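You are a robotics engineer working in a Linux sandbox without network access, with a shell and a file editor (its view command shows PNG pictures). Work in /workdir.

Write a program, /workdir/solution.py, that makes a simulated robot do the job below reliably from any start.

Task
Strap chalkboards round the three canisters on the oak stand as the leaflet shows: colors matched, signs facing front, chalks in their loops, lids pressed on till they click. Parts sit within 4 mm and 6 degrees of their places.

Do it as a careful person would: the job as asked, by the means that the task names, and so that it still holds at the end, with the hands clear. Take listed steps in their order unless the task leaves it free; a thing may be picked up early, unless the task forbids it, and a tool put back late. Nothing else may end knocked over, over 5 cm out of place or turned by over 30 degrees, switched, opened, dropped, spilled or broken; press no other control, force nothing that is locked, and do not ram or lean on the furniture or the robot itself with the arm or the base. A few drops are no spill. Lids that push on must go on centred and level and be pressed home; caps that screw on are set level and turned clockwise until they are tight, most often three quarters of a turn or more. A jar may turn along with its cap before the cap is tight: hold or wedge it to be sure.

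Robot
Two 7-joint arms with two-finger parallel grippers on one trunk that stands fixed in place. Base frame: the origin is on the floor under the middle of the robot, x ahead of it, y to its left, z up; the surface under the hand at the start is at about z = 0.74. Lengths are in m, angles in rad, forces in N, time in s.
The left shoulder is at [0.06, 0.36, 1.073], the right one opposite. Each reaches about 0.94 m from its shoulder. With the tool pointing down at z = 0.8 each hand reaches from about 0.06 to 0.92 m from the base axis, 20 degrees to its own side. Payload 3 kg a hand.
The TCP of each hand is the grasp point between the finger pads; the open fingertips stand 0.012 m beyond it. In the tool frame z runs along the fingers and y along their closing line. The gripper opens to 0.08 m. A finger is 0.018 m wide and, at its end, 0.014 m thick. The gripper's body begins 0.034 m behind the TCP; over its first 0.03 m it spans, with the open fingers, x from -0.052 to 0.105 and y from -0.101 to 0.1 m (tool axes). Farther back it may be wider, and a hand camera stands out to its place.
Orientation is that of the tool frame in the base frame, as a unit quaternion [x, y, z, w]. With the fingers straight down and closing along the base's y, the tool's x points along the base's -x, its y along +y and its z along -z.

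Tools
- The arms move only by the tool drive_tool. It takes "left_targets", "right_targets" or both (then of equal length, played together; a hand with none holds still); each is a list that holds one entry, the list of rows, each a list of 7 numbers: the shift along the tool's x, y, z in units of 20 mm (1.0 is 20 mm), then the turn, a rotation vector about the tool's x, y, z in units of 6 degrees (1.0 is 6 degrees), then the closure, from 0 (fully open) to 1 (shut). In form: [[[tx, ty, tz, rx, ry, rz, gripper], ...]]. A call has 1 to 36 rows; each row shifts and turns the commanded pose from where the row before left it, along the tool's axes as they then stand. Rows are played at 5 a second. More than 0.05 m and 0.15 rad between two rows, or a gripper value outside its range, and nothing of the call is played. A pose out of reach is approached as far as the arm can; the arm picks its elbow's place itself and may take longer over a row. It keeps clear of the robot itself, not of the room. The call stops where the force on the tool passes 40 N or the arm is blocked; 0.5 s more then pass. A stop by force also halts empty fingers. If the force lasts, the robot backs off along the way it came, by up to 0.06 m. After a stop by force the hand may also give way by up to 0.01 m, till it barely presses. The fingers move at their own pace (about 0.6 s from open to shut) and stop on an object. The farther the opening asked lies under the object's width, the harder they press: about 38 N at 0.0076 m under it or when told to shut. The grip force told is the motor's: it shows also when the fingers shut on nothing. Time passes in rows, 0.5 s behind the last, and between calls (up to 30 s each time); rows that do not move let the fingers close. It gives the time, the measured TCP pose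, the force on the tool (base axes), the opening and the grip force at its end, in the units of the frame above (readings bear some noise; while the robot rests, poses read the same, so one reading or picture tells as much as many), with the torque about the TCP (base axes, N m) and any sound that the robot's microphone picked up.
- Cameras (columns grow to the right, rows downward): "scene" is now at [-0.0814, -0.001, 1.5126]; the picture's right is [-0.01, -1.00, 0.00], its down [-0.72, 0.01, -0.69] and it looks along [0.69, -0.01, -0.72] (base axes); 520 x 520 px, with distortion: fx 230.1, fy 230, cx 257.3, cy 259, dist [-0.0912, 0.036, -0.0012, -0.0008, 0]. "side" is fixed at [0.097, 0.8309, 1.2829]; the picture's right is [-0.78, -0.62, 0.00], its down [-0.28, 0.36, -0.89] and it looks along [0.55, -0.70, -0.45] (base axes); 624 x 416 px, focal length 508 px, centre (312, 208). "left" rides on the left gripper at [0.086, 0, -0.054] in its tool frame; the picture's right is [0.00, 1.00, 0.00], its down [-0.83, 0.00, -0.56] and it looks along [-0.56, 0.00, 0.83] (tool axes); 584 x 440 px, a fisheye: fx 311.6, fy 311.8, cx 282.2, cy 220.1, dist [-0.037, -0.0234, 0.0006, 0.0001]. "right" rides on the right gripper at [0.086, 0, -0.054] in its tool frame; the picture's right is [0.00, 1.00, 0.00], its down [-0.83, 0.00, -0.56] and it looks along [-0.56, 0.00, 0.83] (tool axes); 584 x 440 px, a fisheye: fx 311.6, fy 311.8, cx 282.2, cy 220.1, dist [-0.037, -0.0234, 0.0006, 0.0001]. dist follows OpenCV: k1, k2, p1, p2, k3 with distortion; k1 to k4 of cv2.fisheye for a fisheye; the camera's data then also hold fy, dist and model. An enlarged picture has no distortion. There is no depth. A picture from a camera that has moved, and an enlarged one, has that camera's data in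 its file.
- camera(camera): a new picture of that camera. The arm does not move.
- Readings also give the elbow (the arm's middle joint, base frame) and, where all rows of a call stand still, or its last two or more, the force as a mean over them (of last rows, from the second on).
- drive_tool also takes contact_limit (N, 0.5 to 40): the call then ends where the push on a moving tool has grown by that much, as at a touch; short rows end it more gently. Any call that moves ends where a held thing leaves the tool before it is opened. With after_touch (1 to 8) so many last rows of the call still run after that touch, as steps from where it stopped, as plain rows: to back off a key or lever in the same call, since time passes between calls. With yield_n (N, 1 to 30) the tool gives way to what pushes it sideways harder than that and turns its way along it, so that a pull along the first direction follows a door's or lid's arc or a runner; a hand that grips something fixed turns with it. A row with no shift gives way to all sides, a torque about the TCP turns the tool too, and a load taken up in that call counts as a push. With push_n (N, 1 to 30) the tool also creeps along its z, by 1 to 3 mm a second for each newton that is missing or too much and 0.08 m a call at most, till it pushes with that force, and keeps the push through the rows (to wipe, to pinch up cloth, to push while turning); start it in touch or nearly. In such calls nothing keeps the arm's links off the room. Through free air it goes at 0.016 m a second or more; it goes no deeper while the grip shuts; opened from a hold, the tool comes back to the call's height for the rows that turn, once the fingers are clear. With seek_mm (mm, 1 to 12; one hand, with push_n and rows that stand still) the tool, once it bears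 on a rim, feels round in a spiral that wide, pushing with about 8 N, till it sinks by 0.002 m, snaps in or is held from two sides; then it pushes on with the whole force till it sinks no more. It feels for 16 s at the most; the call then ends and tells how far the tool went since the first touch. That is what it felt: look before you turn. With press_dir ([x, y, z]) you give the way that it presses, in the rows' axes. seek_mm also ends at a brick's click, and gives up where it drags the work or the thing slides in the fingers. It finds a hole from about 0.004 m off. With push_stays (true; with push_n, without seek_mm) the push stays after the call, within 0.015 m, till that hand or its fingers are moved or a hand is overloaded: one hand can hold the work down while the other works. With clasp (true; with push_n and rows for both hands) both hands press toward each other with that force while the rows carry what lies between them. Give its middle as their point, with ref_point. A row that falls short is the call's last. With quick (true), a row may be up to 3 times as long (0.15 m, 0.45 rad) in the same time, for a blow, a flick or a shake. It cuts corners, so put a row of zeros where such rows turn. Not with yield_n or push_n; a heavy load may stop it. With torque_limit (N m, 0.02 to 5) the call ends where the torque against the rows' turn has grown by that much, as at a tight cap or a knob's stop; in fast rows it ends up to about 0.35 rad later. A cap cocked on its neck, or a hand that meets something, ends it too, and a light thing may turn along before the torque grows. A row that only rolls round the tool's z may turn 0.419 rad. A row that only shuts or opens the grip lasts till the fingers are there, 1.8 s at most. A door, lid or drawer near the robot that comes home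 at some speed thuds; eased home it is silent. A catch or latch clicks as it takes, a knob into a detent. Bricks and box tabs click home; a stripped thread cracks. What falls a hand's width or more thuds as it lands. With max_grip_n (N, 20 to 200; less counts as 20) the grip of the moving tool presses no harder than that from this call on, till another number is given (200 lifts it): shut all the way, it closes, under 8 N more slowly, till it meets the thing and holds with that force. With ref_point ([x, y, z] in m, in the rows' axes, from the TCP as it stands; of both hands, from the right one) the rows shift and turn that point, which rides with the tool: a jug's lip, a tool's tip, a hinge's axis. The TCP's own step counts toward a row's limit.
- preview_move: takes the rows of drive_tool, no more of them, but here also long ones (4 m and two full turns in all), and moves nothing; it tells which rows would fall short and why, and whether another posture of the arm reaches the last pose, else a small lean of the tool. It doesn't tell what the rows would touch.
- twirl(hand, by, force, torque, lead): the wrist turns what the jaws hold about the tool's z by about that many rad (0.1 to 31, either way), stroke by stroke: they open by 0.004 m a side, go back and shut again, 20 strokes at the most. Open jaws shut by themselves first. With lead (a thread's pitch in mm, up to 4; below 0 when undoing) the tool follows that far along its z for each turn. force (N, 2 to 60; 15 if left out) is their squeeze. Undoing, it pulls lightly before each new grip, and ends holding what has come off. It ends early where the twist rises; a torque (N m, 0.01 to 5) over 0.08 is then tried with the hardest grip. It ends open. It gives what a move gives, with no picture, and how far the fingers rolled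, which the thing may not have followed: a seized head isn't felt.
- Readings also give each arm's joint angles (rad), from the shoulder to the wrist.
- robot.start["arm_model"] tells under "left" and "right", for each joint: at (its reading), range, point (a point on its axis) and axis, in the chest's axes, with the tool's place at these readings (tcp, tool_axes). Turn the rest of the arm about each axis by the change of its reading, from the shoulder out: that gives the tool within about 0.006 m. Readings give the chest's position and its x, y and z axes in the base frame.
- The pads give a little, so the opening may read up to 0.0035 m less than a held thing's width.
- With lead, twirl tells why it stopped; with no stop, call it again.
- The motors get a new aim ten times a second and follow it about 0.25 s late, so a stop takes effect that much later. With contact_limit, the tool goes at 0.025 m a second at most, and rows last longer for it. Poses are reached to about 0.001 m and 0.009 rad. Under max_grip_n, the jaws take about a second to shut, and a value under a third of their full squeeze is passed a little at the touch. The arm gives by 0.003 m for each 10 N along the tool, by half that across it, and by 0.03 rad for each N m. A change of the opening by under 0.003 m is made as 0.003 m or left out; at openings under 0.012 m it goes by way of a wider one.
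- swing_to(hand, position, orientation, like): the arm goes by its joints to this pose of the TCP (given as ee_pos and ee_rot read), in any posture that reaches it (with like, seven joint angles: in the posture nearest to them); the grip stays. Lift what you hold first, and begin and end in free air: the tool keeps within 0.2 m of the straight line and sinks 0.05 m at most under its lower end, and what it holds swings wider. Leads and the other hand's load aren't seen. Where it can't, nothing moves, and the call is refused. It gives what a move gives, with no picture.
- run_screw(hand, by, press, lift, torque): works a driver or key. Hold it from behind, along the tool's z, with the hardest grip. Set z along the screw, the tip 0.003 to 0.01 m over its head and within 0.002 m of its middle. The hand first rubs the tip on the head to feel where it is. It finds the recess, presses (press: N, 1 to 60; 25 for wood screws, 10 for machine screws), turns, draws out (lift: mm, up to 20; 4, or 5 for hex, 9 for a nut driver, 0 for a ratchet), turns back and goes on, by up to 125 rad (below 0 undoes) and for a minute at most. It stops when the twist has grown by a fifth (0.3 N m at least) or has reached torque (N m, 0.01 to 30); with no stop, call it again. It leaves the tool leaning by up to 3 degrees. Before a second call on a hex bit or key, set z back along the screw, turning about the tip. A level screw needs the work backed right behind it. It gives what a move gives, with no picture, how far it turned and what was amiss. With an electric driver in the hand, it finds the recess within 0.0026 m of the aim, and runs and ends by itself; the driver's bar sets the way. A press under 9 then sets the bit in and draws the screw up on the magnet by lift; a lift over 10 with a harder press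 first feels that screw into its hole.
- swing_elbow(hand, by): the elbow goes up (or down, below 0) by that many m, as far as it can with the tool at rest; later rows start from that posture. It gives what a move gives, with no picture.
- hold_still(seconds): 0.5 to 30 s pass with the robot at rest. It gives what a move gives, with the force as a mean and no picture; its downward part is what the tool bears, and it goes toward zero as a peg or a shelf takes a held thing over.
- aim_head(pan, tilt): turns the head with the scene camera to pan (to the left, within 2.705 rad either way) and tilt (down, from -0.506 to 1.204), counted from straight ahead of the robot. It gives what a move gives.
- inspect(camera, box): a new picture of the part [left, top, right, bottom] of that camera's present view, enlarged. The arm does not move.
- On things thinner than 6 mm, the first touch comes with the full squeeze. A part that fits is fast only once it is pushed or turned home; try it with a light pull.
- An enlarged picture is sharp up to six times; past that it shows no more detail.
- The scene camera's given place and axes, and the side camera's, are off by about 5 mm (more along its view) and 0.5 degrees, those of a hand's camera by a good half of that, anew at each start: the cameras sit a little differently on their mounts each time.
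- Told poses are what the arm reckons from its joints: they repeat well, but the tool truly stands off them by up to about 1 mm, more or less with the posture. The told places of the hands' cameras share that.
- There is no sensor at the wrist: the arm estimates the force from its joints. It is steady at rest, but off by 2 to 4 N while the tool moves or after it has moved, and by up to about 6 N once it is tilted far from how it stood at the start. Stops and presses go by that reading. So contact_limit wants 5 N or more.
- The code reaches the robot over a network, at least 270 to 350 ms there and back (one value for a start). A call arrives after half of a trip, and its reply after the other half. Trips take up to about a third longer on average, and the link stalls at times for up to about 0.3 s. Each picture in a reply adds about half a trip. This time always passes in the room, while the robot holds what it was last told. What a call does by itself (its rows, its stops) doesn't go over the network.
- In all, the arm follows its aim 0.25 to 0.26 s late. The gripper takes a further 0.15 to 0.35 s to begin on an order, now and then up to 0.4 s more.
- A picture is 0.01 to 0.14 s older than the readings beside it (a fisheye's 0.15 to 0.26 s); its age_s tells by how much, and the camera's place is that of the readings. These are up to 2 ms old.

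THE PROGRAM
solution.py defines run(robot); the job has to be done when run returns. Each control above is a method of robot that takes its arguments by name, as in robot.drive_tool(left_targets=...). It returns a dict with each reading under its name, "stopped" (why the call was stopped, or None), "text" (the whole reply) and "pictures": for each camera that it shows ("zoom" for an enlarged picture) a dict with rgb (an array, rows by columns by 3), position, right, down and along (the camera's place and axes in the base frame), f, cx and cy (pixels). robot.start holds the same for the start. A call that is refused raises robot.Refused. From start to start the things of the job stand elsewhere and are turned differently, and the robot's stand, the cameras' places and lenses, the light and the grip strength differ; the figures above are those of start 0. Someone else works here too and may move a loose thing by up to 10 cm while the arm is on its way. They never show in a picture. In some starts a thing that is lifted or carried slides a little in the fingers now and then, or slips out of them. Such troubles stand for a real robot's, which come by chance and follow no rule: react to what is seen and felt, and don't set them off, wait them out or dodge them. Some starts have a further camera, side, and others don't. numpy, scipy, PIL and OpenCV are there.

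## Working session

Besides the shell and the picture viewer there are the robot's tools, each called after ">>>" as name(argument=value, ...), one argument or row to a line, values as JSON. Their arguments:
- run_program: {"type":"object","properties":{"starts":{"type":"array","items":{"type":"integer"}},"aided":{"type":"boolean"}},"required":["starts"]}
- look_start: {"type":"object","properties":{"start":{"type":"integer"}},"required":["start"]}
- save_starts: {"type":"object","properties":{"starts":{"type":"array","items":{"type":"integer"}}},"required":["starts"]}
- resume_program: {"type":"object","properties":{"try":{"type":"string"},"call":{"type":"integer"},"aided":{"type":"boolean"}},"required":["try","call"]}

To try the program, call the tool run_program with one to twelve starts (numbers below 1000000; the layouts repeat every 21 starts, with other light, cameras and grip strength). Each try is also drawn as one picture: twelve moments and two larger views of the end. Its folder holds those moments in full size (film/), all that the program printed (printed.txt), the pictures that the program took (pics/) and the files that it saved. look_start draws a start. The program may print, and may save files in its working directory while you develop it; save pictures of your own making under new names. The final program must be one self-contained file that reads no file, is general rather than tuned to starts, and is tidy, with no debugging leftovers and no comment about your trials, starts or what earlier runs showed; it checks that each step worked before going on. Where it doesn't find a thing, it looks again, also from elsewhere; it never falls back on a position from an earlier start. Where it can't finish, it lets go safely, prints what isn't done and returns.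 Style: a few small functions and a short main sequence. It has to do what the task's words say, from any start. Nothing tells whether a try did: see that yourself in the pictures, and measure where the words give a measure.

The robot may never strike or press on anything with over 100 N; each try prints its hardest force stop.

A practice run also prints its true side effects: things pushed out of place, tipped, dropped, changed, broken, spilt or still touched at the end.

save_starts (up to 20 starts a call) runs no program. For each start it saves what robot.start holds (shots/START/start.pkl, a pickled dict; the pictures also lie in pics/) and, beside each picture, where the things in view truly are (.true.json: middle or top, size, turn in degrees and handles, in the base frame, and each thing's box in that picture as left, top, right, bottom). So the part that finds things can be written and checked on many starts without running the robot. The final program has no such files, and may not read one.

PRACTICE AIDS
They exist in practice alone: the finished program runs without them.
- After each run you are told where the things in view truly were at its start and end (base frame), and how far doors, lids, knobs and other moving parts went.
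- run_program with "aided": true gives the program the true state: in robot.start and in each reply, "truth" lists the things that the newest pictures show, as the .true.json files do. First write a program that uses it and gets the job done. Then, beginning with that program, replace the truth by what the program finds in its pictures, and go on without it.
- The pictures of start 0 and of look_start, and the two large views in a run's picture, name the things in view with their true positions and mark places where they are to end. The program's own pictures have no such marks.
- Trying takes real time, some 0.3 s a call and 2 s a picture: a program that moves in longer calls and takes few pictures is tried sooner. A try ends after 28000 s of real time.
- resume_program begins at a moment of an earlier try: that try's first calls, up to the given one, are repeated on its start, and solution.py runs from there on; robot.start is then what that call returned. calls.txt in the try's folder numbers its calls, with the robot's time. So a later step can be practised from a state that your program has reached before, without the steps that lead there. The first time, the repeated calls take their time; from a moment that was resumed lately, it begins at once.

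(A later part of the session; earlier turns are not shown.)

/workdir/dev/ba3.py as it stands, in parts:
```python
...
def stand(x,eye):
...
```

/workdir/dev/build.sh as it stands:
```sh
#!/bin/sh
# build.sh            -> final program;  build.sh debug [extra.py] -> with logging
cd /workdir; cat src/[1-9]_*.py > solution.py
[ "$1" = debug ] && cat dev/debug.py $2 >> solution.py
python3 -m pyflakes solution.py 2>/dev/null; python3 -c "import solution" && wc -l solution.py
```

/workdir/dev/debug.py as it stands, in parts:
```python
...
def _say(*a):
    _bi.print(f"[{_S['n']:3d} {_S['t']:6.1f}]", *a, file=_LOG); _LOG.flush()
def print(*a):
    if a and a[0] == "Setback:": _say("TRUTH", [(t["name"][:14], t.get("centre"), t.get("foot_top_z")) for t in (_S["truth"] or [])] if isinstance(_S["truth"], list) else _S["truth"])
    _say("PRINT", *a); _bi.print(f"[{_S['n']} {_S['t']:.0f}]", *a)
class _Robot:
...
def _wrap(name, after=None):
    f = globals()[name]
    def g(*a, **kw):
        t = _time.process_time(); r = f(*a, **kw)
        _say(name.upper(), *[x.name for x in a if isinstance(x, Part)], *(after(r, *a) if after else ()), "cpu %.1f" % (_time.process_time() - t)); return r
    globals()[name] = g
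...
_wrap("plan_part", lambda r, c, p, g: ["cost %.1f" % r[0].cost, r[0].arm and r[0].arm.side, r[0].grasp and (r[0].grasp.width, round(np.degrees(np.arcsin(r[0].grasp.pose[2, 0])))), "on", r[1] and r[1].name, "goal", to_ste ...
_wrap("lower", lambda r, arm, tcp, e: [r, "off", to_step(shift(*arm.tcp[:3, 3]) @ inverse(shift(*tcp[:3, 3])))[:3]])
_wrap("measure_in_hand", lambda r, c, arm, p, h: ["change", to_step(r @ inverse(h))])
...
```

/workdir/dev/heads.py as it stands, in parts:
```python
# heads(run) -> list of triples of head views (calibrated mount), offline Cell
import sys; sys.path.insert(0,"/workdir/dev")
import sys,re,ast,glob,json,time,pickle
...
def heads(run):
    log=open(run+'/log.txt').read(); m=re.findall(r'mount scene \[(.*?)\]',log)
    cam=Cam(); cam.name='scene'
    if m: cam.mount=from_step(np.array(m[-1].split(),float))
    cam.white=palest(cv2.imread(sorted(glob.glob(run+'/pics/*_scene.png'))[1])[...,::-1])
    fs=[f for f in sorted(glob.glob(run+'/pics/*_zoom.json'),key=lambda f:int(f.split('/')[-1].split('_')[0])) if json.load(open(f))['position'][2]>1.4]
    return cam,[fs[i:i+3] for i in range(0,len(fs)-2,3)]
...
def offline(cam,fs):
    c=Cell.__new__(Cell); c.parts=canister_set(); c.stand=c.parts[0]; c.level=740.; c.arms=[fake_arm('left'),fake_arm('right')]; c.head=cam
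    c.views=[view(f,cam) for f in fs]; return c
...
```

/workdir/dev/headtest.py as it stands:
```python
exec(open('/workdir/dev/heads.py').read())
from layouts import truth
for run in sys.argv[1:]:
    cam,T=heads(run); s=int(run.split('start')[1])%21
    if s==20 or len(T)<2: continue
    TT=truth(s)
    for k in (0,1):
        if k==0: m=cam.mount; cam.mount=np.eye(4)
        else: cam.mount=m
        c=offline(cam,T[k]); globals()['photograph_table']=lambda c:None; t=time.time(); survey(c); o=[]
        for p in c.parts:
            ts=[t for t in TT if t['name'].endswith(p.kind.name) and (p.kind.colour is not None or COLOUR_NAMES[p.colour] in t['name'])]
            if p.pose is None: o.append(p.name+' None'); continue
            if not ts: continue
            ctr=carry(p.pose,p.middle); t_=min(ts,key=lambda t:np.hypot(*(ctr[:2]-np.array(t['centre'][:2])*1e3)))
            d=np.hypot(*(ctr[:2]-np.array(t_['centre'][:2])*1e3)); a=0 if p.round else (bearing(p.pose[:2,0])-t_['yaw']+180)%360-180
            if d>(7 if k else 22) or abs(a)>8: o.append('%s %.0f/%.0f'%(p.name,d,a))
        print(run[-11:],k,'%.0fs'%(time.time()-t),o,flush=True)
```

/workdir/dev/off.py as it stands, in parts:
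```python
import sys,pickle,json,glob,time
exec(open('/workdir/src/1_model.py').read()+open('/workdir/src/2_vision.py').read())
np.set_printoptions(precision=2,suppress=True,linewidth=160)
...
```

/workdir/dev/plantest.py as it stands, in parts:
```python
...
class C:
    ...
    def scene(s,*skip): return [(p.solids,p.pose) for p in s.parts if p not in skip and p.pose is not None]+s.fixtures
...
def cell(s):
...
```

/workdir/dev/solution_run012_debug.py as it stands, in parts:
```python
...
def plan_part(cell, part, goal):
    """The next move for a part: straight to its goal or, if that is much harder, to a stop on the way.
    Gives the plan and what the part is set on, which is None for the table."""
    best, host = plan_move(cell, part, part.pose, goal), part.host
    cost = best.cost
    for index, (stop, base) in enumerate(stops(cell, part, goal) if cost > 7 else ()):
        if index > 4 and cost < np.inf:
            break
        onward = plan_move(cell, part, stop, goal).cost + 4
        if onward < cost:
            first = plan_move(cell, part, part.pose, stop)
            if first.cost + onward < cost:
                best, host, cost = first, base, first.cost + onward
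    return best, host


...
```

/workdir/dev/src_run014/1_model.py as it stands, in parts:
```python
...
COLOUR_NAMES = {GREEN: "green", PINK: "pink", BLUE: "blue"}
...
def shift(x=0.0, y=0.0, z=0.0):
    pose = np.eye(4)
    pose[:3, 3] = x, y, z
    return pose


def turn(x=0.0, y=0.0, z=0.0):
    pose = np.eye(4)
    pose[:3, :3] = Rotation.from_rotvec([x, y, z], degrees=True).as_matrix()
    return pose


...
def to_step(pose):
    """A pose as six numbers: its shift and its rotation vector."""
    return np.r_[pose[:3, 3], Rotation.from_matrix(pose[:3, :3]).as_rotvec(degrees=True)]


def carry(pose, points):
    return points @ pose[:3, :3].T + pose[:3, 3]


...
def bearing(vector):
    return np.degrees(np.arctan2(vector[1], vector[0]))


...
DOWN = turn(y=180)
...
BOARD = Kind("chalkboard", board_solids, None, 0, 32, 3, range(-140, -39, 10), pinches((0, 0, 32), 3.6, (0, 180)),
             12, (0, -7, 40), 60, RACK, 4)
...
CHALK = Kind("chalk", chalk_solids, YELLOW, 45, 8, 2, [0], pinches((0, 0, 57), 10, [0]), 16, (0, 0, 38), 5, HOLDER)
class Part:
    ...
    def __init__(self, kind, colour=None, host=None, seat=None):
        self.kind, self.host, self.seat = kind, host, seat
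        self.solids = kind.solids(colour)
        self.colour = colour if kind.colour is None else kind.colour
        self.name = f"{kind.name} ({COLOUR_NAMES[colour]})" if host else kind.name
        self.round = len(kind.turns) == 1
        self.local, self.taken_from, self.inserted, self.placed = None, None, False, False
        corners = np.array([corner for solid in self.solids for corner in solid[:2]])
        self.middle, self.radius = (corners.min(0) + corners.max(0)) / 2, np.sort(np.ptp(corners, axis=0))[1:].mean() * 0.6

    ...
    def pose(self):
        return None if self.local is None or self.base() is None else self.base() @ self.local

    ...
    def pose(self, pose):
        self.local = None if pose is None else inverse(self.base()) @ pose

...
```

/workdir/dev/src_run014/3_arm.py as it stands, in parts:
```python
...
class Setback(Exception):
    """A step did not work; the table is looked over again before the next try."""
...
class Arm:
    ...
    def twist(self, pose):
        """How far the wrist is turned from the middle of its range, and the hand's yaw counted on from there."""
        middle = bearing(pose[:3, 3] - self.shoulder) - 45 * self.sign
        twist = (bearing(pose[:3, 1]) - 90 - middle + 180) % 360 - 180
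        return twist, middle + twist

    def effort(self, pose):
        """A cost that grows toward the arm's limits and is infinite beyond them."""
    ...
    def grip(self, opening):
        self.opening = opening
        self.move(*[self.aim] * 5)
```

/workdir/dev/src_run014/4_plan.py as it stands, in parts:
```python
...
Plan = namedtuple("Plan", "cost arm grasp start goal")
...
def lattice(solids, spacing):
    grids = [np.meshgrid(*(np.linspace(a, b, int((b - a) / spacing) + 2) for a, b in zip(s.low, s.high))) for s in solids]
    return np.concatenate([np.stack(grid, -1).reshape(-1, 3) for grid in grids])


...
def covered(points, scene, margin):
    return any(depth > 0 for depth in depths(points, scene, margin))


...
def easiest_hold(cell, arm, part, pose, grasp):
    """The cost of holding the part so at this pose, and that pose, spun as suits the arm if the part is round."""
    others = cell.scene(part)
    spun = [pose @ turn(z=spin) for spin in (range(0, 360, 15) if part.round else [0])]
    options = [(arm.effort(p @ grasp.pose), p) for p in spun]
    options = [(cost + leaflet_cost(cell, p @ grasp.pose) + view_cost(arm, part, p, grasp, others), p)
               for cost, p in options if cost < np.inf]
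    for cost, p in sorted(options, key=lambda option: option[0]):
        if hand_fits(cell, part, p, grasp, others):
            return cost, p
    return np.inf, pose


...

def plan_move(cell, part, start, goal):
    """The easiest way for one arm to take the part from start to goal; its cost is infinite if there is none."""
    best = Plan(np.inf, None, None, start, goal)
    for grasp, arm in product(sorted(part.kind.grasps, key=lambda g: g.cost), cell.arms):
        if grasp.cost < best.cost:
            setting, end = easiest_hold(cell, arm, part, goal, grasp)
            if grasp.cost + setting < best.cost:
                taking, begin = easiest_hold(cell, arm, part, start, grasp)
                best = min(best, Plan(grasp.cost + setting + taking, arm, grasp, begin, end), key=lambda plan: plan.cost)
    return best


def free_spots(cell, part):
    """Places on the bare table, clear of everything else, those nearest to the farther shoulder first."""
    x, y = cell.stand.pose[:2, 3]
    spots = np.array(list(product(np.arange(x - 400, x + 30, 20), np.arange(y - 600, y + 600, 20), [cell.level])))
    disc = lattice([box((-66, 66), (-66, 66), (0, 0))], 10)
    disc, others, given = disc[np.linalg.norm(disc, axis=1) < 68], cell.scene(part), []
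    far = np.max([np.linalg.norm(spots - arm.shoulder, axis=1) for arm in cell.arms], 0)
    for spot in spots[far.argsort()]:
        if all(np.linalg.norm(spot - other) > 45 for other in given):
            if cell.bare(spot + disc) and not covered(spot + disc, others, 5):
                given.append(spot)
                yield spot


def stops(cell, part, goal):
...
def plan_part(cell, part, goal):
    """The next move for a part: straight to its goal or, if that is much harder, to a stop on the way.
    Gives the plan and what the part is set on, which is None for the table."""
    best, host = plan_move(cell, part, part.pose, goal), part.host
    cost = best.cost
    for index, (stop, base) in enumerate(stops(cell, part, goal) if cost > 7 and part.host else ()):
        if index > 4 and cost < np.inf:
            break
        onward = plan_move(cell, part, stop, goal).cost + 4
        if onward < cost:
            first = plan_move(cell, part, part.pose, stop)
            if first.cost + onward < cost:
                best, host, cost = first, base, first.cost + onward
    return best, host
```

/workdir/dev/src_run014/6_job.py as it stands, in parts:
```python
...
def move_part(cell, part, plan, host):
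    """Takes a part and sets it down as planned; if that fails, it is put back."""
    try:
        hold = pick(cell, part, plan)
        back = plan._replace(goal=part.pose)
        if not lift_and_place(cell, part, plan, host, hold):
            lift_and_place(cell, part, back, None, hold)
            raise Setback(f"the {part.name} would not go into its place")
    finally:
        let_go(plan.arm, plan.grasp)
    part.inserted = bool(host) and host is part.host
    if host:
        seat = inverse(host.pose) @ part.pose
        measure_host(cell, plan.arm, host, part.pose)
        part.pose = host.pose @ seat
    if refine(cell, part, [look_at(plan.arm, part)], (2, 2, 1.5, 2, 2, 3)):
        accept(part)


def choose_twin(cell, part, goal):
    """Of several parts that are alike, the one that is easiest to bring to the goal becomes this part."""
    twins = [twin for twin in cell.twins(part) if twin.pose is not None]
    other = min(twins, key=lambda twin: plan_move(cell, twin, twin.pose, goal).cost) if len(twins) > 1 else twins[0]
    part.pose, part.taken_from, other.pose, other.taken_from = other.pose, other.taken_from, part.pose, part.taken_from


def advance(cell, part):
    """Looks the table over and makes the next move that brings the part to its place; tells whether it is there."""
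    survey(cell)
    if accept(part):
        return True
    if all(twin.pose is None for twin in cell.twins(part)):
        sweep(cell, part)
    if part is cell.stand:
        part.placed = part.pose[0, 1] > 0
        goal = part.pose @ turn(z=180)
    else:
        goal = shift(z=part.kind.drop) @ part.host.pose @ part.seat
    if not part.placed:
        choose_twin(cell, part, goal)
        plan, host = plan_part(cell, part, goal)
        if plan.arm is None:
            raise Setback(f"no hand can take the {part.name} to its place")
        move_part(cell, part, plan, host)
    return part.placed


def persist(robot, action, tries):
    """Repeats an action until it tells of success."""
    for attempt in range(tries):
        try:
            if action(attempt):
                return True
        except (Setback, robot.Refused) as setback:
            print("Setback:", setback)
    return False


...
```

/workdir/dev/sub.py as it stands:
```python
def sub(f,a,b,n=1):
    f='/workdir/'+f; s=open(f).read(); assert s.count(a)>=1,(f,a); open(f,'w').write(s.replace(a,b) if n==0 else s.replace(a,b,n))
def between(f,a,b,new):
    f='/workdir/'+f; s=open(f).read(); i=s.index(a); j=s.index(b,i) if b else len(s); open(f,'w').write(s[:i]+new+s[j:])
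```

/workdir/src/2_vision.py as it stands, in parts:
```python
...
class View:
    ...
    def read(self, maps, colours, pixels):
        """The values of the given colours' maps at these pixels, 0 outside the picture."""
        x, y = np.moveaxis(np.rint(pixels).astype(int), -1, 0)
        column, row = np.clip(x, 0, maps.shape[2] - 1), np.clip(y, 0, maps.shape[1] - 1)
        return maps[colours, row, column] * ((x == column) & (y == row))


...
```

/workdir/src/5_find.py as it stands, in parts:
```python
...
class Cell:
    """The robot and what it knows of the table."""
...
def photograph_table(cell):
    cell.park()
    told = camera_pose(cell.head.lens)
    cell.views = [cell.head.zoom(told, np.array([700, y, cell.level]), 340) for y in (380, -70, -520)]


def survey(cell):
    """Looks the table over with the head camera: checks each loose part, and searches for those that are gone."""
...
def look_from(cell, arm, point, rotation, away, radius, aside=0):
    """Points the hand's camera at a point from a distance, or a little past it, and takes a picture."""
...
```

```bash
cd /workdir && cat > /tmp/e.py <<'E'
import sys; sys.path.insert(0,'/workdir/dev')
from sub import *
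sub('src/4_plan.py','''    options = [(arm.effort(p @ grasp.pose), p) for p in spun]
''','''    options = [(max(arm.effort(p @ grasp.pose), arm.effort(p @ shift(*part.kind.hover) @ grasp.pose)), p) for p in spun]
''')
between('src/4_plan.py','def plan_move(','def free_spots','''def plan_move(cell, part, start, goal):
    """The easiest way for one arm to take the part from start to goal; its cost is infinite if there is none.
    A way that has failed before costs more."""
    best = Plan(np.inf, None, None, start, goal)
    for grasp, arm in product(sorted(part.kind.grasps, key=lambda g: g.cost), cell.arms):
        cost = grasp.cost + 2 * sum(plan.arm is arm and plan.grasp is grasp for plan in part.failures)
        if cost < best.cost:
            setting, end = easiest_hold(cell, arm, part, goal, grasp)
            if cost + setting < best.cost:
                taking, begin = easiest_hold(cell, arm, part, start, grasp)
                best = min(best, Plan(cost + setting + taking, arm, grasp, begin, end), key=lambda plan: plan.cost)
    return best


def plan_turn(cell, stand):
    """The easiest way to turn the stand on its spot until it faces the robot, more or less."""
    body, others, plans = lattice(stand.solids, 12), cell.scene(stand), [Plan(np.inf, None, None, None, None)]
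    for aside in range(-25, 26, 5):
        goal = shift(*stand.pose[:3, 3]) @ turn(z=aside - 90)
        if not covered(carry(goal, body), others, 5):
            plan = plan_move(cell, stand, stand.pose, goal)
            plans.append(plan._replace(cost=plan.cost + abs(aside) / 40))
    return min(plans, key=lambda plan: plan.cost)


''')
sub('src/4_plan.py',"if cost > 7 and part.host else ()","if cost > 7 else ()")
sub('src/1_model.py','''        self.local, self.taken_from, self.inserted, self.placed = None, None, False, False
''','''        self.local, self.taken_from, self.inserted, self.placed, self.failures = None, None, False, False, []
''')
between('src/6_job.py','''    if part is cell.stand:
        part.placed =''','def persist','''    if part is cell.stand:
        part.placed = part.pose[0, 1] > 0.7
        if part.placed:
            return True
        plan, host = plan_turn(cell, part), None
    else:
        goal = shift(z=part.kind.drop) @ part.host.pose @ part.seat
        choose_twin(cell, part, goal)
        plan, host = plan_part(cell, part, goal)
    if plan.arm is None:
        raise Setback(f"no hand can take the {part.name} to its place")
    move_part(cell, part, plan, host)
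    return part.placed


''')
sub('src/6_job.py','''            raise Setback(f"the {part.name} would not go into its place")
    finally:''','''            raise Setback(f"the {part.name} would not go into its place")
    except Setback:
        part.failures.append(plan)
        raise
    finally:''')
sub('dev/debug.py','_wrap("lower"','''_wrap("plan_turn", lambda r, c, p: ["cost %.1f" % r.cost, r.arm and r.arm.side, r.arm and to_step(r.goal)])
_wrap("lower"''')
E
python3 /tmp/e.py; cat > /tmp/t2.py <<'E'
exec(open('/workdir/dev/heads.py').read())
cam,T=heads('runs/014_start17'); c=offline(cam,T[1]); photograph_table=lambda c:None; survey(c)
p=plan_turn(c,c.stand); print(p.cost,p.arm.side,to_step(p.goal),p.arm.twist(p.goal@p.grasp.pose))
E
python3 /tmp/t2.py; (python3 dev/plantest.py $(seq 0 9) > /tmp/o1 & python3 dev/plantest.py $(seq 10 19) > /tmp/o2; wait; cat /tmp/o1 /tmp/o2 | cut -c1-260)
```

```text
5.740255531384844 right [ 752.47 -135.82  740.13    0.      0.    -90.  ] (np.float64(-151.67400137771378), np.float64(-89.99999999999997))
 0 l+00/0.0 l-26/4.6 l-18/2.5 | r+26/4.8 r+10/1.2 r+00L/2.3>r+00/0.7 | l+00/0.0 l+00/0.0 r+00/0.0 | l+26/5.5 l+10/1.0 l+26/3.9 | l-10/0.5 r-10/0.5 r+00/0.0 8
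 1 l+00/0.0 l-10/0.7 r-18/2.9 | r+10/1.2>>l+00/1.0 r+10/1.3 r+26/10.4 | l+00/0.0 l+00/0.2 r+00/0.0 | l+18/2.1 l+18/1.9 l+26/4.4 | l-10/0.7 r-10/0.9 r+00/0.0 11
 2 r-10/0.5 l-18/3.7>r+00/0.0 r+00/0.0 | r+00/0.9 r+00/0.8 r+00L/2.3 | r+00/0.1 r+00/0.0 r+00/0.0 | l+26/4.2 r+26/4.2 l+00/0.0>r+00/0.0 | r-10/0.5 r+00/0.0 r+00/0.0 6
 3 l+00/0.0 l+00/0.0 r+00/0.0 | r+10/1.4 r+00/0.8 r+10/3.3 | l+00/0.0 r+00/0.0 r+00/0.0 | l+00/0.1 l+00/0.6 l+18/2.0 | l+00/0.2 r+00/0.0 r+00/0.0 4
 4 l+00/0.0 l-18/1.8 r+00/0.0 | r+10/1.1 r+10L/2.8 r+18/5.2 | l+00/0.0 r+00/0.0 r+00/0.0 | l+10/0.8 l+18/2.8 l+00/0.0>r+00/0.0 | r-10/0.6 r+00/0.0 r+00/0.0 6
 5 l+00/0.2 l-18/3.0 r+00/0.0 | r+10/1.8 r+00/0.8 r+00W/5.2>r+00/0.6 | l-10/0.5 r+00/0.0 r+00/0.0 | l+18/2.4 l+26/4.1 l+00/0.0>r+00/0.4 | r-18/1.8 r-10/0.5 r+00/0.1 10
 6 l+00/0.0 l+00/0.1 r+00/0.0 | r+00/0.6 r+00/8.2 r+18/9.8 | l+00/0.0 r+00/0.0 r+00/0.0 | l-18/3.9 l+10/1.0 l+18/3.6 | r+00/0.1 r+00/0.0 r+00/0.0 14
 7 l+00/0.0 l-10/1.4 r-18/2.3 | r+18/2.7>l+00/0.7 r+10/2.4 r+10L/6.2 | l+00/0.0 l-10/0.7 r+00/0.3 | l-26/6.7 l+18/2.3 l+00/0.0>r+18/3.7 | l-10/0.9 r-18/2.6 r-10/0.9 8
 8 r+00/0.0 l-26/3.6 r+00/0.0 | r+00L/2.1 r+00L/2.4 r+00L/6.8 | r+00/0.1 r+00/0.1 r+00/0.1 | l-26/7.9 r+00/0.1 r+26/6.6 | r+00/0.0 r+00/0.0 r+00/0.0 6
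 9 l+00/0.0 l-10/1.6 r+00/0.0 | r+00/0.8 r+00L/2.3 r+10L/9.6 | l+00/0.0 r+00/0.0 r+00/0.1 | l-10/3.7 r+10/1.4 l+00/0.0>r+00/0.0 | r+00/0.0 r+00/0.0 r+00/0.0 10
10 l+00/0.3 l-18/3.3 r+00/0.2 | r+18/2.4 r+00/1.1 r+18/3.7 | l+00/0.0 r+00/0.2 r+00/0.0 | l+10/1.5 l+26/4.3 l+00/0.0>r+18/2.6 | l-18/1.9 r-10/0.7 r-10/0.4 6
11 r+00/0.1 l-18/2.9 r+00/0.0 | r+00/0.7 r+00L/2.2 r-18W/5.7>r+00/0.6 | r+00/0.0 r+00/0.0 r+00/0.0 | l-18/1.6 r+18/3.1 l+00/0.0>r+00/0.0 | r-10/0.4 r+00/0.0 r+00/0.0 10
12 l+00/0.0 l+00/0.0 r+00/0.0 | r+00/0.8 r+10/3.1 r+00L/2.5 | l+00/0.0 r+00/0.0 r+00/0.0 | l-10/0.5 l+00/0.5 l+18/2.7 | l+00/0.0 r+00/0.0 r+00/0.0 5
13 l-18/2.6 l-42/16.8 r+00/0.0 | r+10/1.2 r+00L/4.5 r-18/9.9 | r-10/0.7 r+00/0.0 r+00/0.0 | l+26/4.7 r+26/4.2 l+00/0.0>r+10/0.8 | r-10/1.5 r-10/0.5 r-10/0.5 11
14 l+00/0.0 l-10/0.6 r+00/0.1 | r+10/1.5 r+00/0.8 r+18/4.3 | l+00/0.0 r+00/0.0 r+00/0.0 | l-18/1.6 l+10/1.8 l+34/6.9 | l-10/0.5 r-10/0.4 r+00/0.0 6
15 l+00/0.0 l-10/1.3 r+00/0.0 | r+00/0.7 r+00/0.8 r+10/1.6 | r+00/0.0 r+00/0.0 r+00/0.0 | l+10/1.1 l+18/2.3 l+00/0.0>r+00/0.0 | r+00/0.3 r+00/0.0 r+00/0.0 4
16 l-10/1.1 l-34/6.9 r+00/0.1 | r+10/2.2 r+00L/2.3>>r+00/0.7 r+00L/2.5 | l-10/0.6 r+00/0.0 r+00/0.0 | l+18/2.3 l+26/6.1 l+00/0.0>r+10/1.1 | r-18/1.8 r-10/0.5 r+00/0.0 10
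17 r-10/0.5 l-34/11.0 r+00/0.0 | r+00/0.9 r+10/3.3 r+00/8.2 | r+00/0.1 r+00/0.0 r+00/0.0 | l+18/2.4 l+26/3.9 l+00/0.0>r+00/0.0 | r+00/0.3 r+00/0.0 r+00/0.0 10
18 l+00/0.0 l-10/0.5 r-10/0.9 | r+18/2.3 r+00/0.7 r+18/7.0 | l+00/0.0 l+00/0.0 r+00/0.0 | l+00/0.5 l+00/0.2 l+18/2.1 | l+00/0.0 r-10/0.4 r+00/0.0 6
19 l+00/0.0 l-18/1.7 r+00/0.0 | r+00/0.8 r+00/0.9 r-18/16.3 | r+00/0.0 r+00/0.0 r+00/0.1 | l-18/3.9 l+18/2.4 l+00/0.0>r+00/0.1 | r+00/0.0 r+00/0.0 r+00/0.0 9
```

```bash
cd /workdir && cat > dev/drop.py <<'E'

# ---- development only: artificial drops, with a record of how the part lies afterwards
import random as _random
_TRIES = 5
_CHANCE = globals().get("_CHANCE", {"chalkboard": 1, "chalk": 1, "lid": 0.5, "strap": 0.35, "canister": 0.35})
_D = {"arm": None, "done": set(), "fell": None, "skip": set()}
_getattr = _Robot.__getattr__
def _patched(s, name):
    call = _getattr(s, name)
    if name != "drive_tool" or not _D["arm"]: return call
    def drop(**kw):
        key = _D["arm"].side + "_targets"; rows = kw[key][0]; _D["arm"], k = None, min(_D["rng"].randint(2, 9), len(rows) - 2)
        rows = rows[:k + 3]
        for r in rows[k:]: r[6] = max(0, 1 - (_D["gap"] + 14) / 80)
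        r = call(**{key: [rows]}); r["stopped"] = "the held thing left the tool (made)"; return r
    return drop
_Robot.__getattr__ = _patched
_bring = Cell.bring
def _bring_drop(cell, arm, goal, part, hold):
    _D.setdefault("rng", _random.Random(int(cell.stand.pose[0, 3] * 1e4)))
    if part.name not in _D["done"] and _D["rng"].random() < _CHANCE.get(part.kind.name, 0):
        _D.update(arm=arm, gap=arm.gap, fell=(part, arm))
    _D["done"].add(part.name)
    try: _bring(cell, arm, goal, part, hold)
    finally:
        if _D["fell"]: arm.grip(0)
Cell.bring = _bring_drop
def _state(cell):
    return dict(level=cell.level, cams=[(c.mount, c.white) for c in (cell.head, *(a.camera for a in cell.arms))],
                parts=[(p.local, p.taken_from, p.inserted, p.placed) for p in cell.parts])
_move_part = move_part
def move_part(cell, part, plan, host):
    try: _move_part(cell, part, plan, host)
    finally:
        if _D["fell"]:
            arm, where, _D["fell"] = plan.arm, plan.arm.tcp[:3, 3].copy(), None
            near = lambda T: sorted([t for t in T if t["name"].endswith(part.kind.name)], key=lambda t: np.linalg.norm(np.array(t["centre"][:2]) * 1e3 - where[:2]))
            mine = lambda T: [t for t in near(T) if (part.kind.colour is not None or COLOUR_NAMES[part.colour] in t["name"]) and not any(
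                p is not part and p.kind is part.kind and p.pose is not None and np.linalg.norm(carry(p.pose, p.middle) - np.array(t["centre"]) * 1e3) < 12 for p in cell.parts)]
            T = mine(arm.robot.camera(camera=arm.side).get("truth", [])); n0 = _S["n"]
            photograph_table(cell); T = T or mine(arm.robot.camera(camera="scene").get("truth", []))
            t = T[0] if T else None
            _say("DROPPED", part.name, where, t and {k: t.get(k) for k in ("centre", "yaw", "tilt", "foot_top_z")}, "stand", to_step(cell.stand.pose)[[0, 1, 5]])
            if t is None or (t.get("tilt") or 0) > 3 or part.kind.support or t["foot_top_z"][0] > 0.743:
                rec = dict(name=part.name, truth=t, where=where, call=n0, state=_state(cell), head=[v.raw for v in cell.views], hand=[], side=arm.side)
                if _RECORD:
                    _D["skip"].add(part.name)
                    point = np.array(t["centre"]) * 1e3 if t else np.r_[where[:2], cell.level]
                    for yaw, lean in ((-40, 20), (40, 20)):
                        try: v = look_from(cell, arm, point + [0, 0, 0], turn(z=bearing(point - arm.shoulder) + yaw - 20 * arm.sign) @ DOWN @ turn(y=lean), 260, 90); rec["hand"].append((v.raw, arm.tcp, arm.gap))
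                        except Setback: pass
                with open(f"drop_{n0}.pkl", "wb") as f: _pickle.dump(rec, f)
_RECORD = globals().get("_RECORD", True)
_advance = advance
def advance(cell, part):
    if part.name in _D["skip"]:
        if part.kind is CHALK or part.kind is BOARD: part.pose = None
        return True
    return _advance(cell, part)
E
python3 - <<'E'
import sys; sys.path.insert(0,'/workdir/dev')
from sub import *
sub('dev/drop.py','''        if part.kind is CHALK or part.kind is BOARD: part.pose = None
''','''        part.pose = None; part.solids_ = part.solids; cell.parts = [p for p in cell.parts if p is not part] + []; _D.setdefault("gone", []).append(part)
''')
sub('dev/drop.py','''parts=[(p.local, p.taken_from, p.inserted, p.placed) for p in cell.parts])''','''parts={p.name: (p.local, p.taken_from, p.inserted, p.placed) for p in cell.parts + _D.get("gone", [])})''')
sub('dev/drop.py','''_advance = advance''','''_scene = Cell.scene
Cell.scene = lambda cell, skip=None: _scene(cell, skip) + [(p.kind.support, p.taken_from) for p in _D.get("gone", []) if p.kind.support]
_advance = advance''')
E
dev/build.sh debug dev/drop.py
```

```text
1247 solution.py
```

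>>> run_program(
  starts=[17,14,15,16,18,1,2,4,7,9,12,20],
  aided=true,
)

```text
start 17: the program ran to its end; ended at 920 s after 509 calls; force stops 0; side effects: none; picture: runs/015_start17/film.png
truly, at the start (base frame, m): oak stand middle [0.752, -0.135, 0.758], turned 73.0 degrees; green enamel canister middle [0.695, 0.126, 0.785], turned -85.0 degrees; leather strap middle [0.841, -0.41, 0.749], turned -106.0 degrees; green bordered chalkboard middle [0.568, -0.197, 0.8], turned -85.0 degrees; yellow chalk middle [0.574, -0.343, 0.776], turned -89.0 degrees; pink enamel canister middle [0.92, 0.148, 0.785], turned -109.0 degrees; leather strap middle [0.7, -0.413, 0.749], turned -96.0 degrees; pink bordered chalkboard middle [0.551, 0.012, 0.8], turned -85.0 degrees; yellow chalk middle [0.575, -0.383, 0.776], turned -89.0 degrees; blue enamel canister middle [0.563, 0.138, 0.785], turned -94.0 degrees; leather strap middle [0.626, -0.57, 0.749], turned -90.0 degrees; blue bordered chalkboard middle [0.559, -0.092, 0.8], turned -85.0 degrees; yellow chalk middle [0.576, -0.423, 0.776], turned -89.0 degrees; green knobbed lid middle [0.819, 0.274, 0.758], turned 16.0 degrees; pink knobbed lid middle [0.583, 0.297, 0.758], turned -13.0 degrees; blue knobbed lid middle [0.711, 0.29, 0.758], turned 178.0 degrees
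truly, at the end (base frame, m): oak stand middle [0.752, -0.135, 0.758], turned -90.0 degrees; green enamel canister middle [0.749, -0.02, 0.795], turned -126.0 degrees; leather strap middle [0.746, -0.26, 0.811], turned -90.0 degrees; green bordered chalkboard middle [0.568, -0.197, 0.8], turned -86.0 degrees; yellow chalk middle [0.668, -0.239, 0.745], turned -39.0 degrees; pink enamel canister middle [0.749, -0.136, 0.795], turned -151.0 degrees; leather strap middle [0.697, -0.342, 0.759], turned -90.0 degrees; pink bordered chalkboard middle [0.612, 0.012, 0.746], turned -81.0 degrees; yellow chalk middle [0.574, -0.383, 0.776], turned -89.0 degrees; blue enamel canister middle [0.749, -0.252, 0.795], turned -122.0 degrees; leather strap middle [0.746, -0.144, 0.811], turned -89.0 degrees; blue bordered chalkboard middle [0.675, -0.176, 0.751], turned -88.0 degrees; yellow chalk middle [0.576, -0.423, 0.776], turned -89.0 degrees; green knobbed lid middle [0.769, 0.27, 0.758], turned 26.0 degrees; pink knobbed lid middle [0.749, -0.136, 0.851], turned -141.0 degrees; blue knobbed lid middle [0.749, -0.252, 0.851], turned 126.0 degrees
[102 226] Setback: the canister (pink) is not where it was seen
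[178 360] Setback: the right arm was stopped: the held thing left the tool (made)
[200 397] Setback: the right arm was stopped: the held thing left the tool (made)
[274 529] Setback: the right arm was stopped: the held thing left the tool (made)
[303 577] Setback: the right arm was stopped: the held thing left the tool (made)
[330 623] Setback: the left arm was stopped: the held thing left the tool (made)
[353 657] Setback: the left arm was stopped: the held thing left the tool (made)
[389 718] Setback: the fingers met something above the lid (blue)
[402 740] Setback: the fingers met something above the lid (blue)
[478 869] Setback: the right arm was stopped: the held thing left the tool (made)
[506 915] Setback: the right arm was stopped: the held thing left the tool (made)
[508 920] Not done: chalkboard (green), chalk (green)

start 14: the program ran to its end; ended at 826 s after 414 calls; force stops 1, the hardest at 45 N; side effects: none; picture: runs/015_start14/film.png
truly, at the start (base frame, m): oak stand middle [0.776, -0.023, 0.758], turned -87.0 degrees; green enamel canister middle [0.705, 0.238, 0.785], turned -90.0 degrees; leather strap middle [0.876, -0.305, 0.749], turned -120.0 degrees; green bordered chalkboard middle [0.594, -0.09, 0.8], turned -90.0 degrees; yellow chalk middle [0.551, -0.225, 0.776], turned -82.0 degrees; pink enamel canister middle [0.833, 0.262, 0.785], turned -88.0 degrees; leather strap middle [0.725, -0.303, 0.749], turned -82.0 degrees; pink bordered chalkboard middle [0.594, 0.12, 0.8], turned -90.0 degrees; yellow chalk middle [0.556, -0.265, 0.776], turned -82.0 degrees; blue enamel canister middle [0.569, 0.244, 0.785], turned 112.0 degrees; leather strap middle [0.67, -0.455, 0.749], turned -106.0 degrees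; blue bordered chalkboard middle [0.594, 0.015, 0.8], turned -90.0 degrees; yellow chalk middle [0.562, -0.305, 0.776], turned -82.0 degrees; green knobbed lid middle [0.845, 0.378, 0.758], turned -16.0 degrees; pink knobbed lid middle [0.569, 0.389, 0.758], turned -3.0 degrees; blue knobbed lid middle [0.707, 0.383, 0.758], turned 18.0 degrees
truly, at the end (base frame, m): oak stand middle [0.741, -0.311, 0.758], turned -80.0 degrees; green enamel canister middle [0.718, -0.199, 0.795], turned -104.0 degrees; leather strap middle [0.876, -0.305, 0.749], turned -120.0 degrees; green bordered chalkboard middle [0.6, -0.315, 0.774], turned 92.0 degrees; yellow chalk middle [0.663, -0.345, 0.755], turned -97.0 degrees; pink enamel canister middle [0.656, -0.078, 0.787], turned 60.0 degrees; leather strap middle [0.763, -0.544, 0.749], turned -125.0 degrees; pink bordered chalkboard middle [0.594, -0.095, 0.8], turned -90.0 degrees; yellow chalk middle [0.556, -0.264, 0.776], turned -82.0 degrees; blue enamel canister middle [0.756, -0.427, 0.795], turned 20.0 degrees; leather strap middle [0.754, -0.436, 0.811], turned -80.0 degrees; blue bordered chalkboard middle [0.619, -0.136, 0.776], turned -71.0 degrees; yellow chalk middle [0.562, -0.304, 0.776], turned -82.0 degrees; green knobbed lid middle [0.845, 0.378, 0.758], turned -16.0 degrees; pink knobbed lid middle [0.569, 0.389, 0.758], turned -3.0 degrees; blue knobbed lid middle [0.721, 0.009, 0.758], turned -47.0 degrees
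[75 177] Setback: the left arm was stopped: the held thing left the tool (made)
[91 206] Setback: the left arm was stopped: stopped in row 1 (left hand): the force on the tool passed its limit at 45 N (the readings are from after the stop); the commanded pose is now the measured one
[136 284] Setback: the canister (pink) would not go into its place
[158 336] Setback: the left arm was stopped: stopped in row 18 (left hand): the held thing left the tool; the commanded pose is now the measured one
[185 401] Setback: the canister (pink) was not found
[210 448] Setback: the canister (pink) was not found
[235 497] Setback: the canister (pink) was not found
[307 629] Setback: the right arm was stopped: the held thing left the tool (made)
[342 696] Setback: the fingers met something above the lid (blue)
[357 719] Setback: the fingers met something above the lid (blue)
[369 740] Setback: the fingers met something above the lid (blue)
[384 765] Setback: the right arm fell short
[411 820] Setback: the right arm was stopped: the held thing left the tool (made)
[413 825] Not done: canister (pink), strap (green), strap (pink), chalkboard (green), chalkboard (pink), lid (green), lid (pink), lid (blue), chalk (green), chalk (pink)

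start 15: the program ran to its end; ended at 492 s after 253 calls; force stops 0; side effects: none; picture: runs/015_start15/film.png
truly, at the start (base frame, m): oak stand middle [0.752, -0.094, 0.758], turned -89.0 degrees; green enamel canister middle [0.695, 0.2, 0.785], turned -97.0 degrees; leather strap middle [0.818, -0.405, 0.749], turned -90.0 degrees; green bordered chalkboard middle [0.642, -0.134, 0.8], turned -90.0 degrees; yellow chalk middle [0.544, -0.164, 0.776], turned -84.0 degrees; pink enamel canister middle [0.82, 0.206, 0.785], turned -88.0 degrees; leather strap middle [0.671, -0.362, 0.749], turned -93.0 degrees; pink bordered chalkboard middle [0.642, 0.076, 0.8], turned -90.0 degrees; yellow chalk middle [0.548, -0.204, 0.776], turned -84.0 degrees; blue enamel canister middle [0.579, 0.202, 0.785], turned -96.0 degrees; leather strap middle [0.674, -0.533, 0.749], turned -103.0 degrees; blue bordered chalkboard middle [0.642, -0.029, 0.8], turned -90.0 degrees; yellow chalk middle [0.553, -0.244, 0.776], turned -84.0 degrees; green knobbed lid middle [0.839, 0.356, 0.758], turned 17.0 degrees; pink knobbed lid middle [0.588, 0.324, 0.758], turned 25.0 degrees; blue knobbed lid middle [0.71, 0.354, 0.758], turned 6.0 degrees
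truly, at the end (base frame, m): oak stand middle [0.752, -0.094, 0.758], turned -89.0 degrees; green enamel canister middle [0.685, 0.058, 0.804], turned -120.0 degrees; leather strap middle [0.818, -0.405, 0.749], turned -90.0 degrees; green bordered chalkboard middle [0.642, -0.134, 0.8], turned -90.0 degrees; yellow chalk middle [0.544, -0.164, 0.776], turned -84.0 degrees; pink enamel canister middle [0.762, 0.175, 0.784], turned -138.0 degrees; leather strap middle [0.747, -0.219, 0.811], turned -89.0 degrees; pink bordered chalkboard middle [0.642, 0.076, 0.8], turned -90.0 degrees; yellow chalk middle [0.548, -0.204, 0.776], turned -84.0 degrees; blue enamel canister middle [0.75, -0.21, 0.795], turned -135.0 degrees; leather strap middle [0.674, -0.533, 0.749], turned -103.0 degrees; blue bordered chalkboard middle [0.712, -0.056, 0.764], turned -72.0 degrees; yellow chalk middle [0.705, -0.26, 0.79], turned -90.0 degrees; green knobbed lid middle [0.839, 0.356, 0.758], turned 17.0 degrees; pink knobbed lid middle [0.588, 0.324, 0.758], turned 25.0 degrees; blue knobbed lid middle [0.75, -0.21, 0.851], turned -92.0 degrees
[73 171] Setback: the left arm was stopped: the held thing left the tool (made)
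[100 220] Setback: the left arm was stopped: the held thing left the tool (made)
[175 353] Setback: the right arm was stopped: the held thing left the tool (made)
[198 393] Setback: the left arm was stopped: the held thing left the tool (made)
[250 486] Setback: the right arm was stopped: the held thing left the tool (made)
[252 491] Not done: strap (green), strap (pink), chalkboard (green), chalkboard (pink), lid (green), lid (pink), chalk (green), chalk (pink)

start 16: the program ran to its end; ended at 946 s after 522 calls; force stops 0; side effects: none; picture: runs/015_start16/film.png
truly, at the start (base frame, m): oak stand middle [0.811, -0.085, 0.758], turned -93.0 degrees; green enamel canister middle [0.705, 0.201, 0.785], turned -87.0 degrees; leather strap middle [0.823, -0.363, 0.749], turned -86.0 degrees; green bordered chalkboard middle [0.611, -0.136, 0.8], turned -95.0 degrees; yellow chalk middle [0.574, -0.273, 0.776], turned -83.0 degrees; pink enamel canister middle [0.914, 0.178, 0.785], turned -100.0 degrees; leather strap middle [0.688, -0.365, 0.749], turned -93.0 degrees; pink bordered chalkboard middle [0.628, 0.074, 0.8], turned -95.0 degrees; yellow chalk middle [0.579, -0.313, 0.776], turned -83.0 degrees; blue enamel canister middle [0.597, 0.213, 0.785], turned -91.0 degrees; leather strap middle [0.714, -0.53, 0.749], turned -73.0 degrees; blue bordered chalkboard middle [0.62, -0.031, 0.8], turned -95.0 degrees; yellow chalk middle [0.583, -0.353, 0.776], turned -83.0 degrees; green knobbed lid middle [0.81, 0.327, 0.758], turned 0.0 degrees; pink knobbed lid middle [0.587, 0.339, 0.758], turned 22.0 degrees; blue knobbed lid middle [0.702, 0.344, 0.758], turned -3.0 degrees
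truly, at the end (base frame, m): oak stand middle [0.812, -0.085, 0.758], turned -93.0 degrees; green enamel canister middle [0.815, 0.031, 0.795], turned -105.0 degrees; leather strap middle [0.834, -0.302, 0.765], turned 174.0 degrees; green bordered chalkboard middle [0.611, -0.136, 0.8], turned -94.0 degrees; yellow chalk middle [0.574, -0.273, 0.776], turned -84.0 degrees; pink enamel canister middle [0.808, -0.084, 0.795], turned -115.0 degrees; leather strap middle [0.796, -0.209, 0.811], turned -93.0 degrees; pink bordered chalkboard middle [0.721, 0.025, 0.745], turned -86.0 degrees; yellow chalk middle [0.578, -0.313, 0.776], turned -61.0 degrees; blue enamel canister middle [0.801, -0.201, 0.795], turned -149.0 degrees; leather strap middle [0.804, -0.093, 0.811], turned -91.0 degrees; blue bordered chalkboard middle [0.723, -0.105, 0.749], turned -82.0 degrees; yellow chalk middle [0.772, -0.3, 0.745], turned -37.0 degrees; green knobbed lid middle [0.815, 0.031, 0.851], turned -117.0 degrees; pink knobbed lid middle [0.808, -0.084, 0.851], turned 3.0 degrees; blue knobbed lid middle [0.801, -0.201, 0.851], turned -110.0 degrees
[153 302] Setback: the right arm was stopped: the held thing left the tool (made)
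[257 487] Setback: the right arm was stopped: the held thing left the tool (made)
[286 536] Setback: the right arm was stopped: the held thing left the tool (made)
[308 571] Setback: the left arm was stopped: the held thing left the tool (made)
[347 643] Setback: the left arm was stopped: stopped in row 5 (left hand): the held thing left the tool; the commanded pose is now the measured one
[372 691] Setback: the lid (pink) would not go into its place
[439 810] Setback: the left arm was stopped: the held thing left the tool (made)
[489 894] Setback: the right arm was stopped: the held thing left the tool (made)
[517 940] Setback: the right arm was stopped: the held thing left the tool (made)
[519 946] Not done: chalkboard (green), chalk (green)

start 18: the program ran to its end; ended at 737 s after 393 calls; force stops 0; side effects: none; picture: runs/015_start18/film.png
truly, at the start (base frame, m): oak stand middle [0.748, 0.036, 0.758], turned -87.0 degrees; green enamel canister middle [0.705, 0.298, 0.785], turned -98.0 degrees; leather strap middle [0.892, -0.259, 0.749], turned -100.0 degrees; green bordered chalkboard middle [0.613, -0.055, 0.8], turned -90.0 degrees; yellow chalk middle [0.551, -0.168, 0.776], turned -86.0 degrees; pink enamel canister middle [0.835, 0.309, 0.785], turned -83.0 degrees; leather strap middle [0.712, -0.253, 0.749], turned -91.0 degrees; pink bordered chalkboard middle [0.613, 0.155, 0.8], turned -90.0 degrees; yellow chalk middle [0.554, -0.207, 0.776], turned -86.0 degrees; blue enamel canister middle [0.568, 0.279, 0.785], turned -85.0 degrees; leather strap middle [0.607, -0.426, 0.749], turned -111.0 degrees; blue bordered chalkboard middle [0.613, 0.05, 0.8], turned -90.0 degrees; yellow chalk middle [0.557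, -0.247, 0.776], turned -86.0 degrees; green knobbed lid middle [0.814, 0.457, 0.758], turned -14.0 degrees; pink knobbed lid middle [0.58, 0.446, 0.758], turned 0.0 degrees; blue knobbed lid middle [0.693, 0.438, 0.758], turned 0.0 degrees
truly, at the end (base frame, m): oak stand middle [0.749, 0.036, 0.758], turned -87.0 degrees; green enamel canister middle [0.738, 0.152, 0.795], turned -101.0 degrees; leather strap middle [0.742, 0.026, 0.811], turned -87.0 degrees; green bordered chalkboard middle [0.646, 0.052, 0.788], turned -89.0 degrees; yellow chalk middle [0.676, -0.006, 0.745], turned 167.0 degrees; pink enamel canister middle [0.745, 0.035, 0.795], turned -144.0 degrees; leather strap middle [0.661, -0.273, 0.749], turned -92.0 degrees; pink bordered chalkboard middle [0.688, 0.071, 0.774], turned -87.0 degrees; yellow chalk middle [0.554, -0.207, 0.776], turned -86.0 degrees; blue enamel canister middle [0.672, 0.26, 0.784], turned -81.0 degrees; leather strap middle [0.735, 0.144, 0.811], turned -88.0 degrees; blue bordered chalkboard middle [0.614, 0.049, 0.8], turned -90.0 degrees; yellow chalk middle [0.625, -0.14, 0.745], turned -26.0 degrees; green knobbed lid middle [0.738, 0.152, 0.851], turned 6.0 degrees; pink knobbed lid middle [0.745, 0.035, 0.851], turned -16.0 degrees; blue knobbed lid middle [0.693, 0.438, 0.758], turned 0.0 degrees
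[121 250] Setback: the right arm was stopped: the held thing left the tool (made)
[153 315] Setback: the strap (pink) is not where it was seen
[206 419] Setback: the left arm was stopped: the held thing left the tool (made)
[238 478] Setback: the right arm was stopped: the held thing left the tool (made)
[262 515] Setback: the left arm was stopped: the held thing left the tool (made)
[308 590] Setback: the left arm was stopped: the held thing left the tool (made)
[360 684] Setback: the left arm was stopped: the held thing left the tool (made)
[388 731] Setback: the right arm was stopped: the held thing left the tool (made)
[390 736] Not done: strap (blue), chalkboard (blue), lid (blue), chalk (blue)

start 1: the program ran to its end; ended at 1282 s after 696 calls; force stops 0; side effects: pantry blue lid was dropped, not set down; pantry pink lid was dropped, not set down; pantry green lid was dropped, not set down; picture: runs/015_start1/film.png
truly, at the start (base frame, m): oak stand middle [0.8, 0.019, 0.758], turned -97.0 degrees; green enamel canister middle [0.715, 0.302, 0.785], turned -92.0 degrees; leather strap middle [0.932, -0.268, 0.749], turned -121.0 degrees; green bordered chalkboard middle [0.642, -0.038, 0.8], turned -95.0 degrees; yellow chalk middle [0.578, -0.149, 0.776], turned -90.0 degrees; pink enamel canister middle [0.825, 0.293, 0.785], turned -89.0 degrees; leather strap middle [0.785, -0.307, 0.749], turned -102.0 degrees; pink bordered chalkboard middle [0.66, 0.172, 0.8], turned -95.0 degrees; yellow chalk middle [0.578, -0.189, 0.776], turned -90.0 degrees; blue enamel canister middle [0.597, 0.297, 0.785], turned -106.0 degrees; leather strap middle [0.637, -0.383, 0.749], turned -102.0 degrees; blue bordered chalkboard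 middle [0.651, 0.067, 0.8], turned -95.0 degrees; yellow chalk middle [0.578, -0.229, 0.776], turned -90.0 degrees; green knobbed lid middle [0.854, 0.458, 0.758], turned 11.0 degrees; pink knobbed lid middle [0.59, 0.449, 0.758], turned -6.0 degrees; blue knobbed lid middle [0.718, 0.443, 0.758], turned 17.0 degrees
truly, at the end (base frame, m): oak stand middle [0.8, 0.018, 0.758], turned -97.0 degrees; green enamel canister middle [0.81, 0.134, 0.795], turned -134.0 degrees; leather strap middle [0.778, -0.104, 0.811], turned -98.0 degrees; green bordered chalkboard middle [0.707, -0.012, 0.755], turned -96.0 degrees; yellow chalk middle [0.713, -0.036, 0.766], turned -89.0 degrees; pink enamel canister middle [0.798, 0.018, 0.795], turned -119.0 degrees; leather strap middle [0.805, 0.126, 0.811], turned -97.0 degrees; pink bordered chalkboard middle [0.709, 0.16, 0.754], turned 51.0 degrees; yellow chalk middle [0.739, -0.155, 0.79], turned -83.0 degrees; blue enamel canister middle [0.783, -0.096, 0.795], turned -119.0 degrees; leather strap middle [0.794, 0.01, 0.811], turned -98.0 degrees; blue bordered chalkboard middle [0.667, -0.118, 0.753], turned -39.0 degrees; yellow chalk middle [0.699, -0.189, 0.745], turned -145.0 degrees; green knobbed lid middle [0.81, 0.134, 0.851], turned -35.0 degrees; pink knobbed lid middle [0.798, 0.018, 0.851], turned 166.0 degrees; blue knobbed lid middle [0.783, -0.096, 0.851], turned -6.0 degrees
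[26 66] Setback: the left camera's pictures do not agree
[57 124] Setback: the right arm fell short
[204 406] Setback: the left arm was stopped: stopped in row 5 (left hand): the held thing left the tool; the commanded pose is now the measured one
[247 482] Setback: the right arm was stopped: the held thing left the tool (made)
[323 620] Setback: the left arm was stopped: the held thing left the tool (made)
[327 624] Setback: the left arm fell short
[357 677] Setback: the left arm was stopped: the held thing left the tool (made)
[386 728] Setback: the right arm was stopped: the held thing left the tool (made)
[411 768] Setback: the left arm was stopped: the held thing left the tool (made)
[424 792] Setback: the left arm was stopped: stopped in row 9 (left hand): the held thing left the tool; the commanded pose is now the measured one
[469 869] Setback: the left arm was stopped: the held thing left the tool (made)
[512 946] Setback: the left arm was stopped: the held thing left the tool (made)
[536 991] Setback: the lid (blue) would not go into its place
[558 1035] Setback: the lid (blue) would not go into its place
[583 1082] Setback: the lid (blue) would not go into its place
[638 1183] Setback: the left arm was stopped: the held thing left the tool (made)
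[665 1230] Setback: the right arm was stopped: the held thing left the tool (made)
[692 1275] Setback: the right arm was stopped: the held thing left the tool (made)
[694 1281] The set is complete.

start 2: the program ran to its end; ended at 674 s after 358 calls; force stops 1, the hardest at 42 N; side effects: none; picture: runs/015_start2/film.png
truly, at the start (base frame, m): oak stand middle [0.791, -0.169, 0.758], turned -97.0 degrees; green enamel canister middle [0.713, 0.102, 0.785], turned -86.0 degrees; leather strap middle [0.81, -0.492, 0.749], turned -93.0 degrees; green bordered chalkboard middle [0.639, -0.258, 0.8], turned -87.0 degrees; yellow chalk middle [0.551, -0.367, 0.776], turned -77.0 degrees; pink enamel canister middle [0.875, 0.105, 0.785], turned -105.0 degrees; leather strap middle [0.681, -0.46, 0.749], turned -97.0 degrees; pink bordered chalkboard middle [0.629, -0.048, 0.8], turned -87.0 degrees; yellow chalk middle [0.56, -0.406, 0.776], turned -77.0 degrees; blue enamel canister middle [0.576, 0.102, 0.785], turned -111.0 degrees; leather strap middle [0.708, -0.65, 0.749], turned -90.0 degrees; blue bordered chalkboard middle [0.634, -0.153, 0.8], turned -87.0 degrees; yellow chalk middle [0.569, -0.445, 0.776], turned -77.0 degrees; green knobbed lid middle [0.836, 0.243, 0.758], turned 97.0 degrees; pink knobbed lid middle [0.596, 0.281, 0.758], turned 78.0 degrees; blue knobbed lid middle [0.728, 0.215, 0.758], turned 8.0 degrees
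truly, at the end (base frame, m): oak stand middle [0.846, -0.417, 0.758], turned -110.0 degrees; green enamel canister middle [0.883, -0.306, 0.795], turned -111.0 degrees; leather strap middle [0.79, -0.647, 0.749], turned -141.0 degrees; green bordered chalkboard middle [0.639, -0.258, 0.8], turned -87.0 degrees; yellow chalk middle [0.648, -0.459, 0.757], turned 136.0 degrees; pink enamel canister middle [0.714, 0.081, 0.785], turned -118.0 degrees; leather strap middle [0.657, -0.488, 0.749], turned -114.0 degrees; pink bordered chalkboard middle [0.629, -0.048, 0.8], turned -87.0 degrees; yellow chalk middle [0.56, -0.406, 0.776], turned -77.0 degrees; blue enamel canister middle [0.804, -0.525, 0.795], turned -158.0 degrees; leather strap middle [0.798, -0.532, 0.811], turned -110.0 degrees; blue bordered chalkboard middle [0.633, -0.152, 0.8], turned -87.0 degrees; yellow chalk middle [0.569, -0.445, 0.776], turned -77.0 degrees; green knobbed lid middle [0.836, 0.243, 0.758], turned 97.0 degrees; pink knobbed lid middle [0.596, 0.281, 0.758], turned 78.0 degrees; blue knobbed lid middle [0.804, -0.525, 0.851], turned 27.0 degrees
[78 170] Setback: the right arm was stopped: the held thing left the tool (made)
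[95 202] Setback: the left arm was stopped: stopped in row 1 (left hand): the force on the tool passed its limit at 42 N (the readings are from after the stop); the commanded pose is now the measured one
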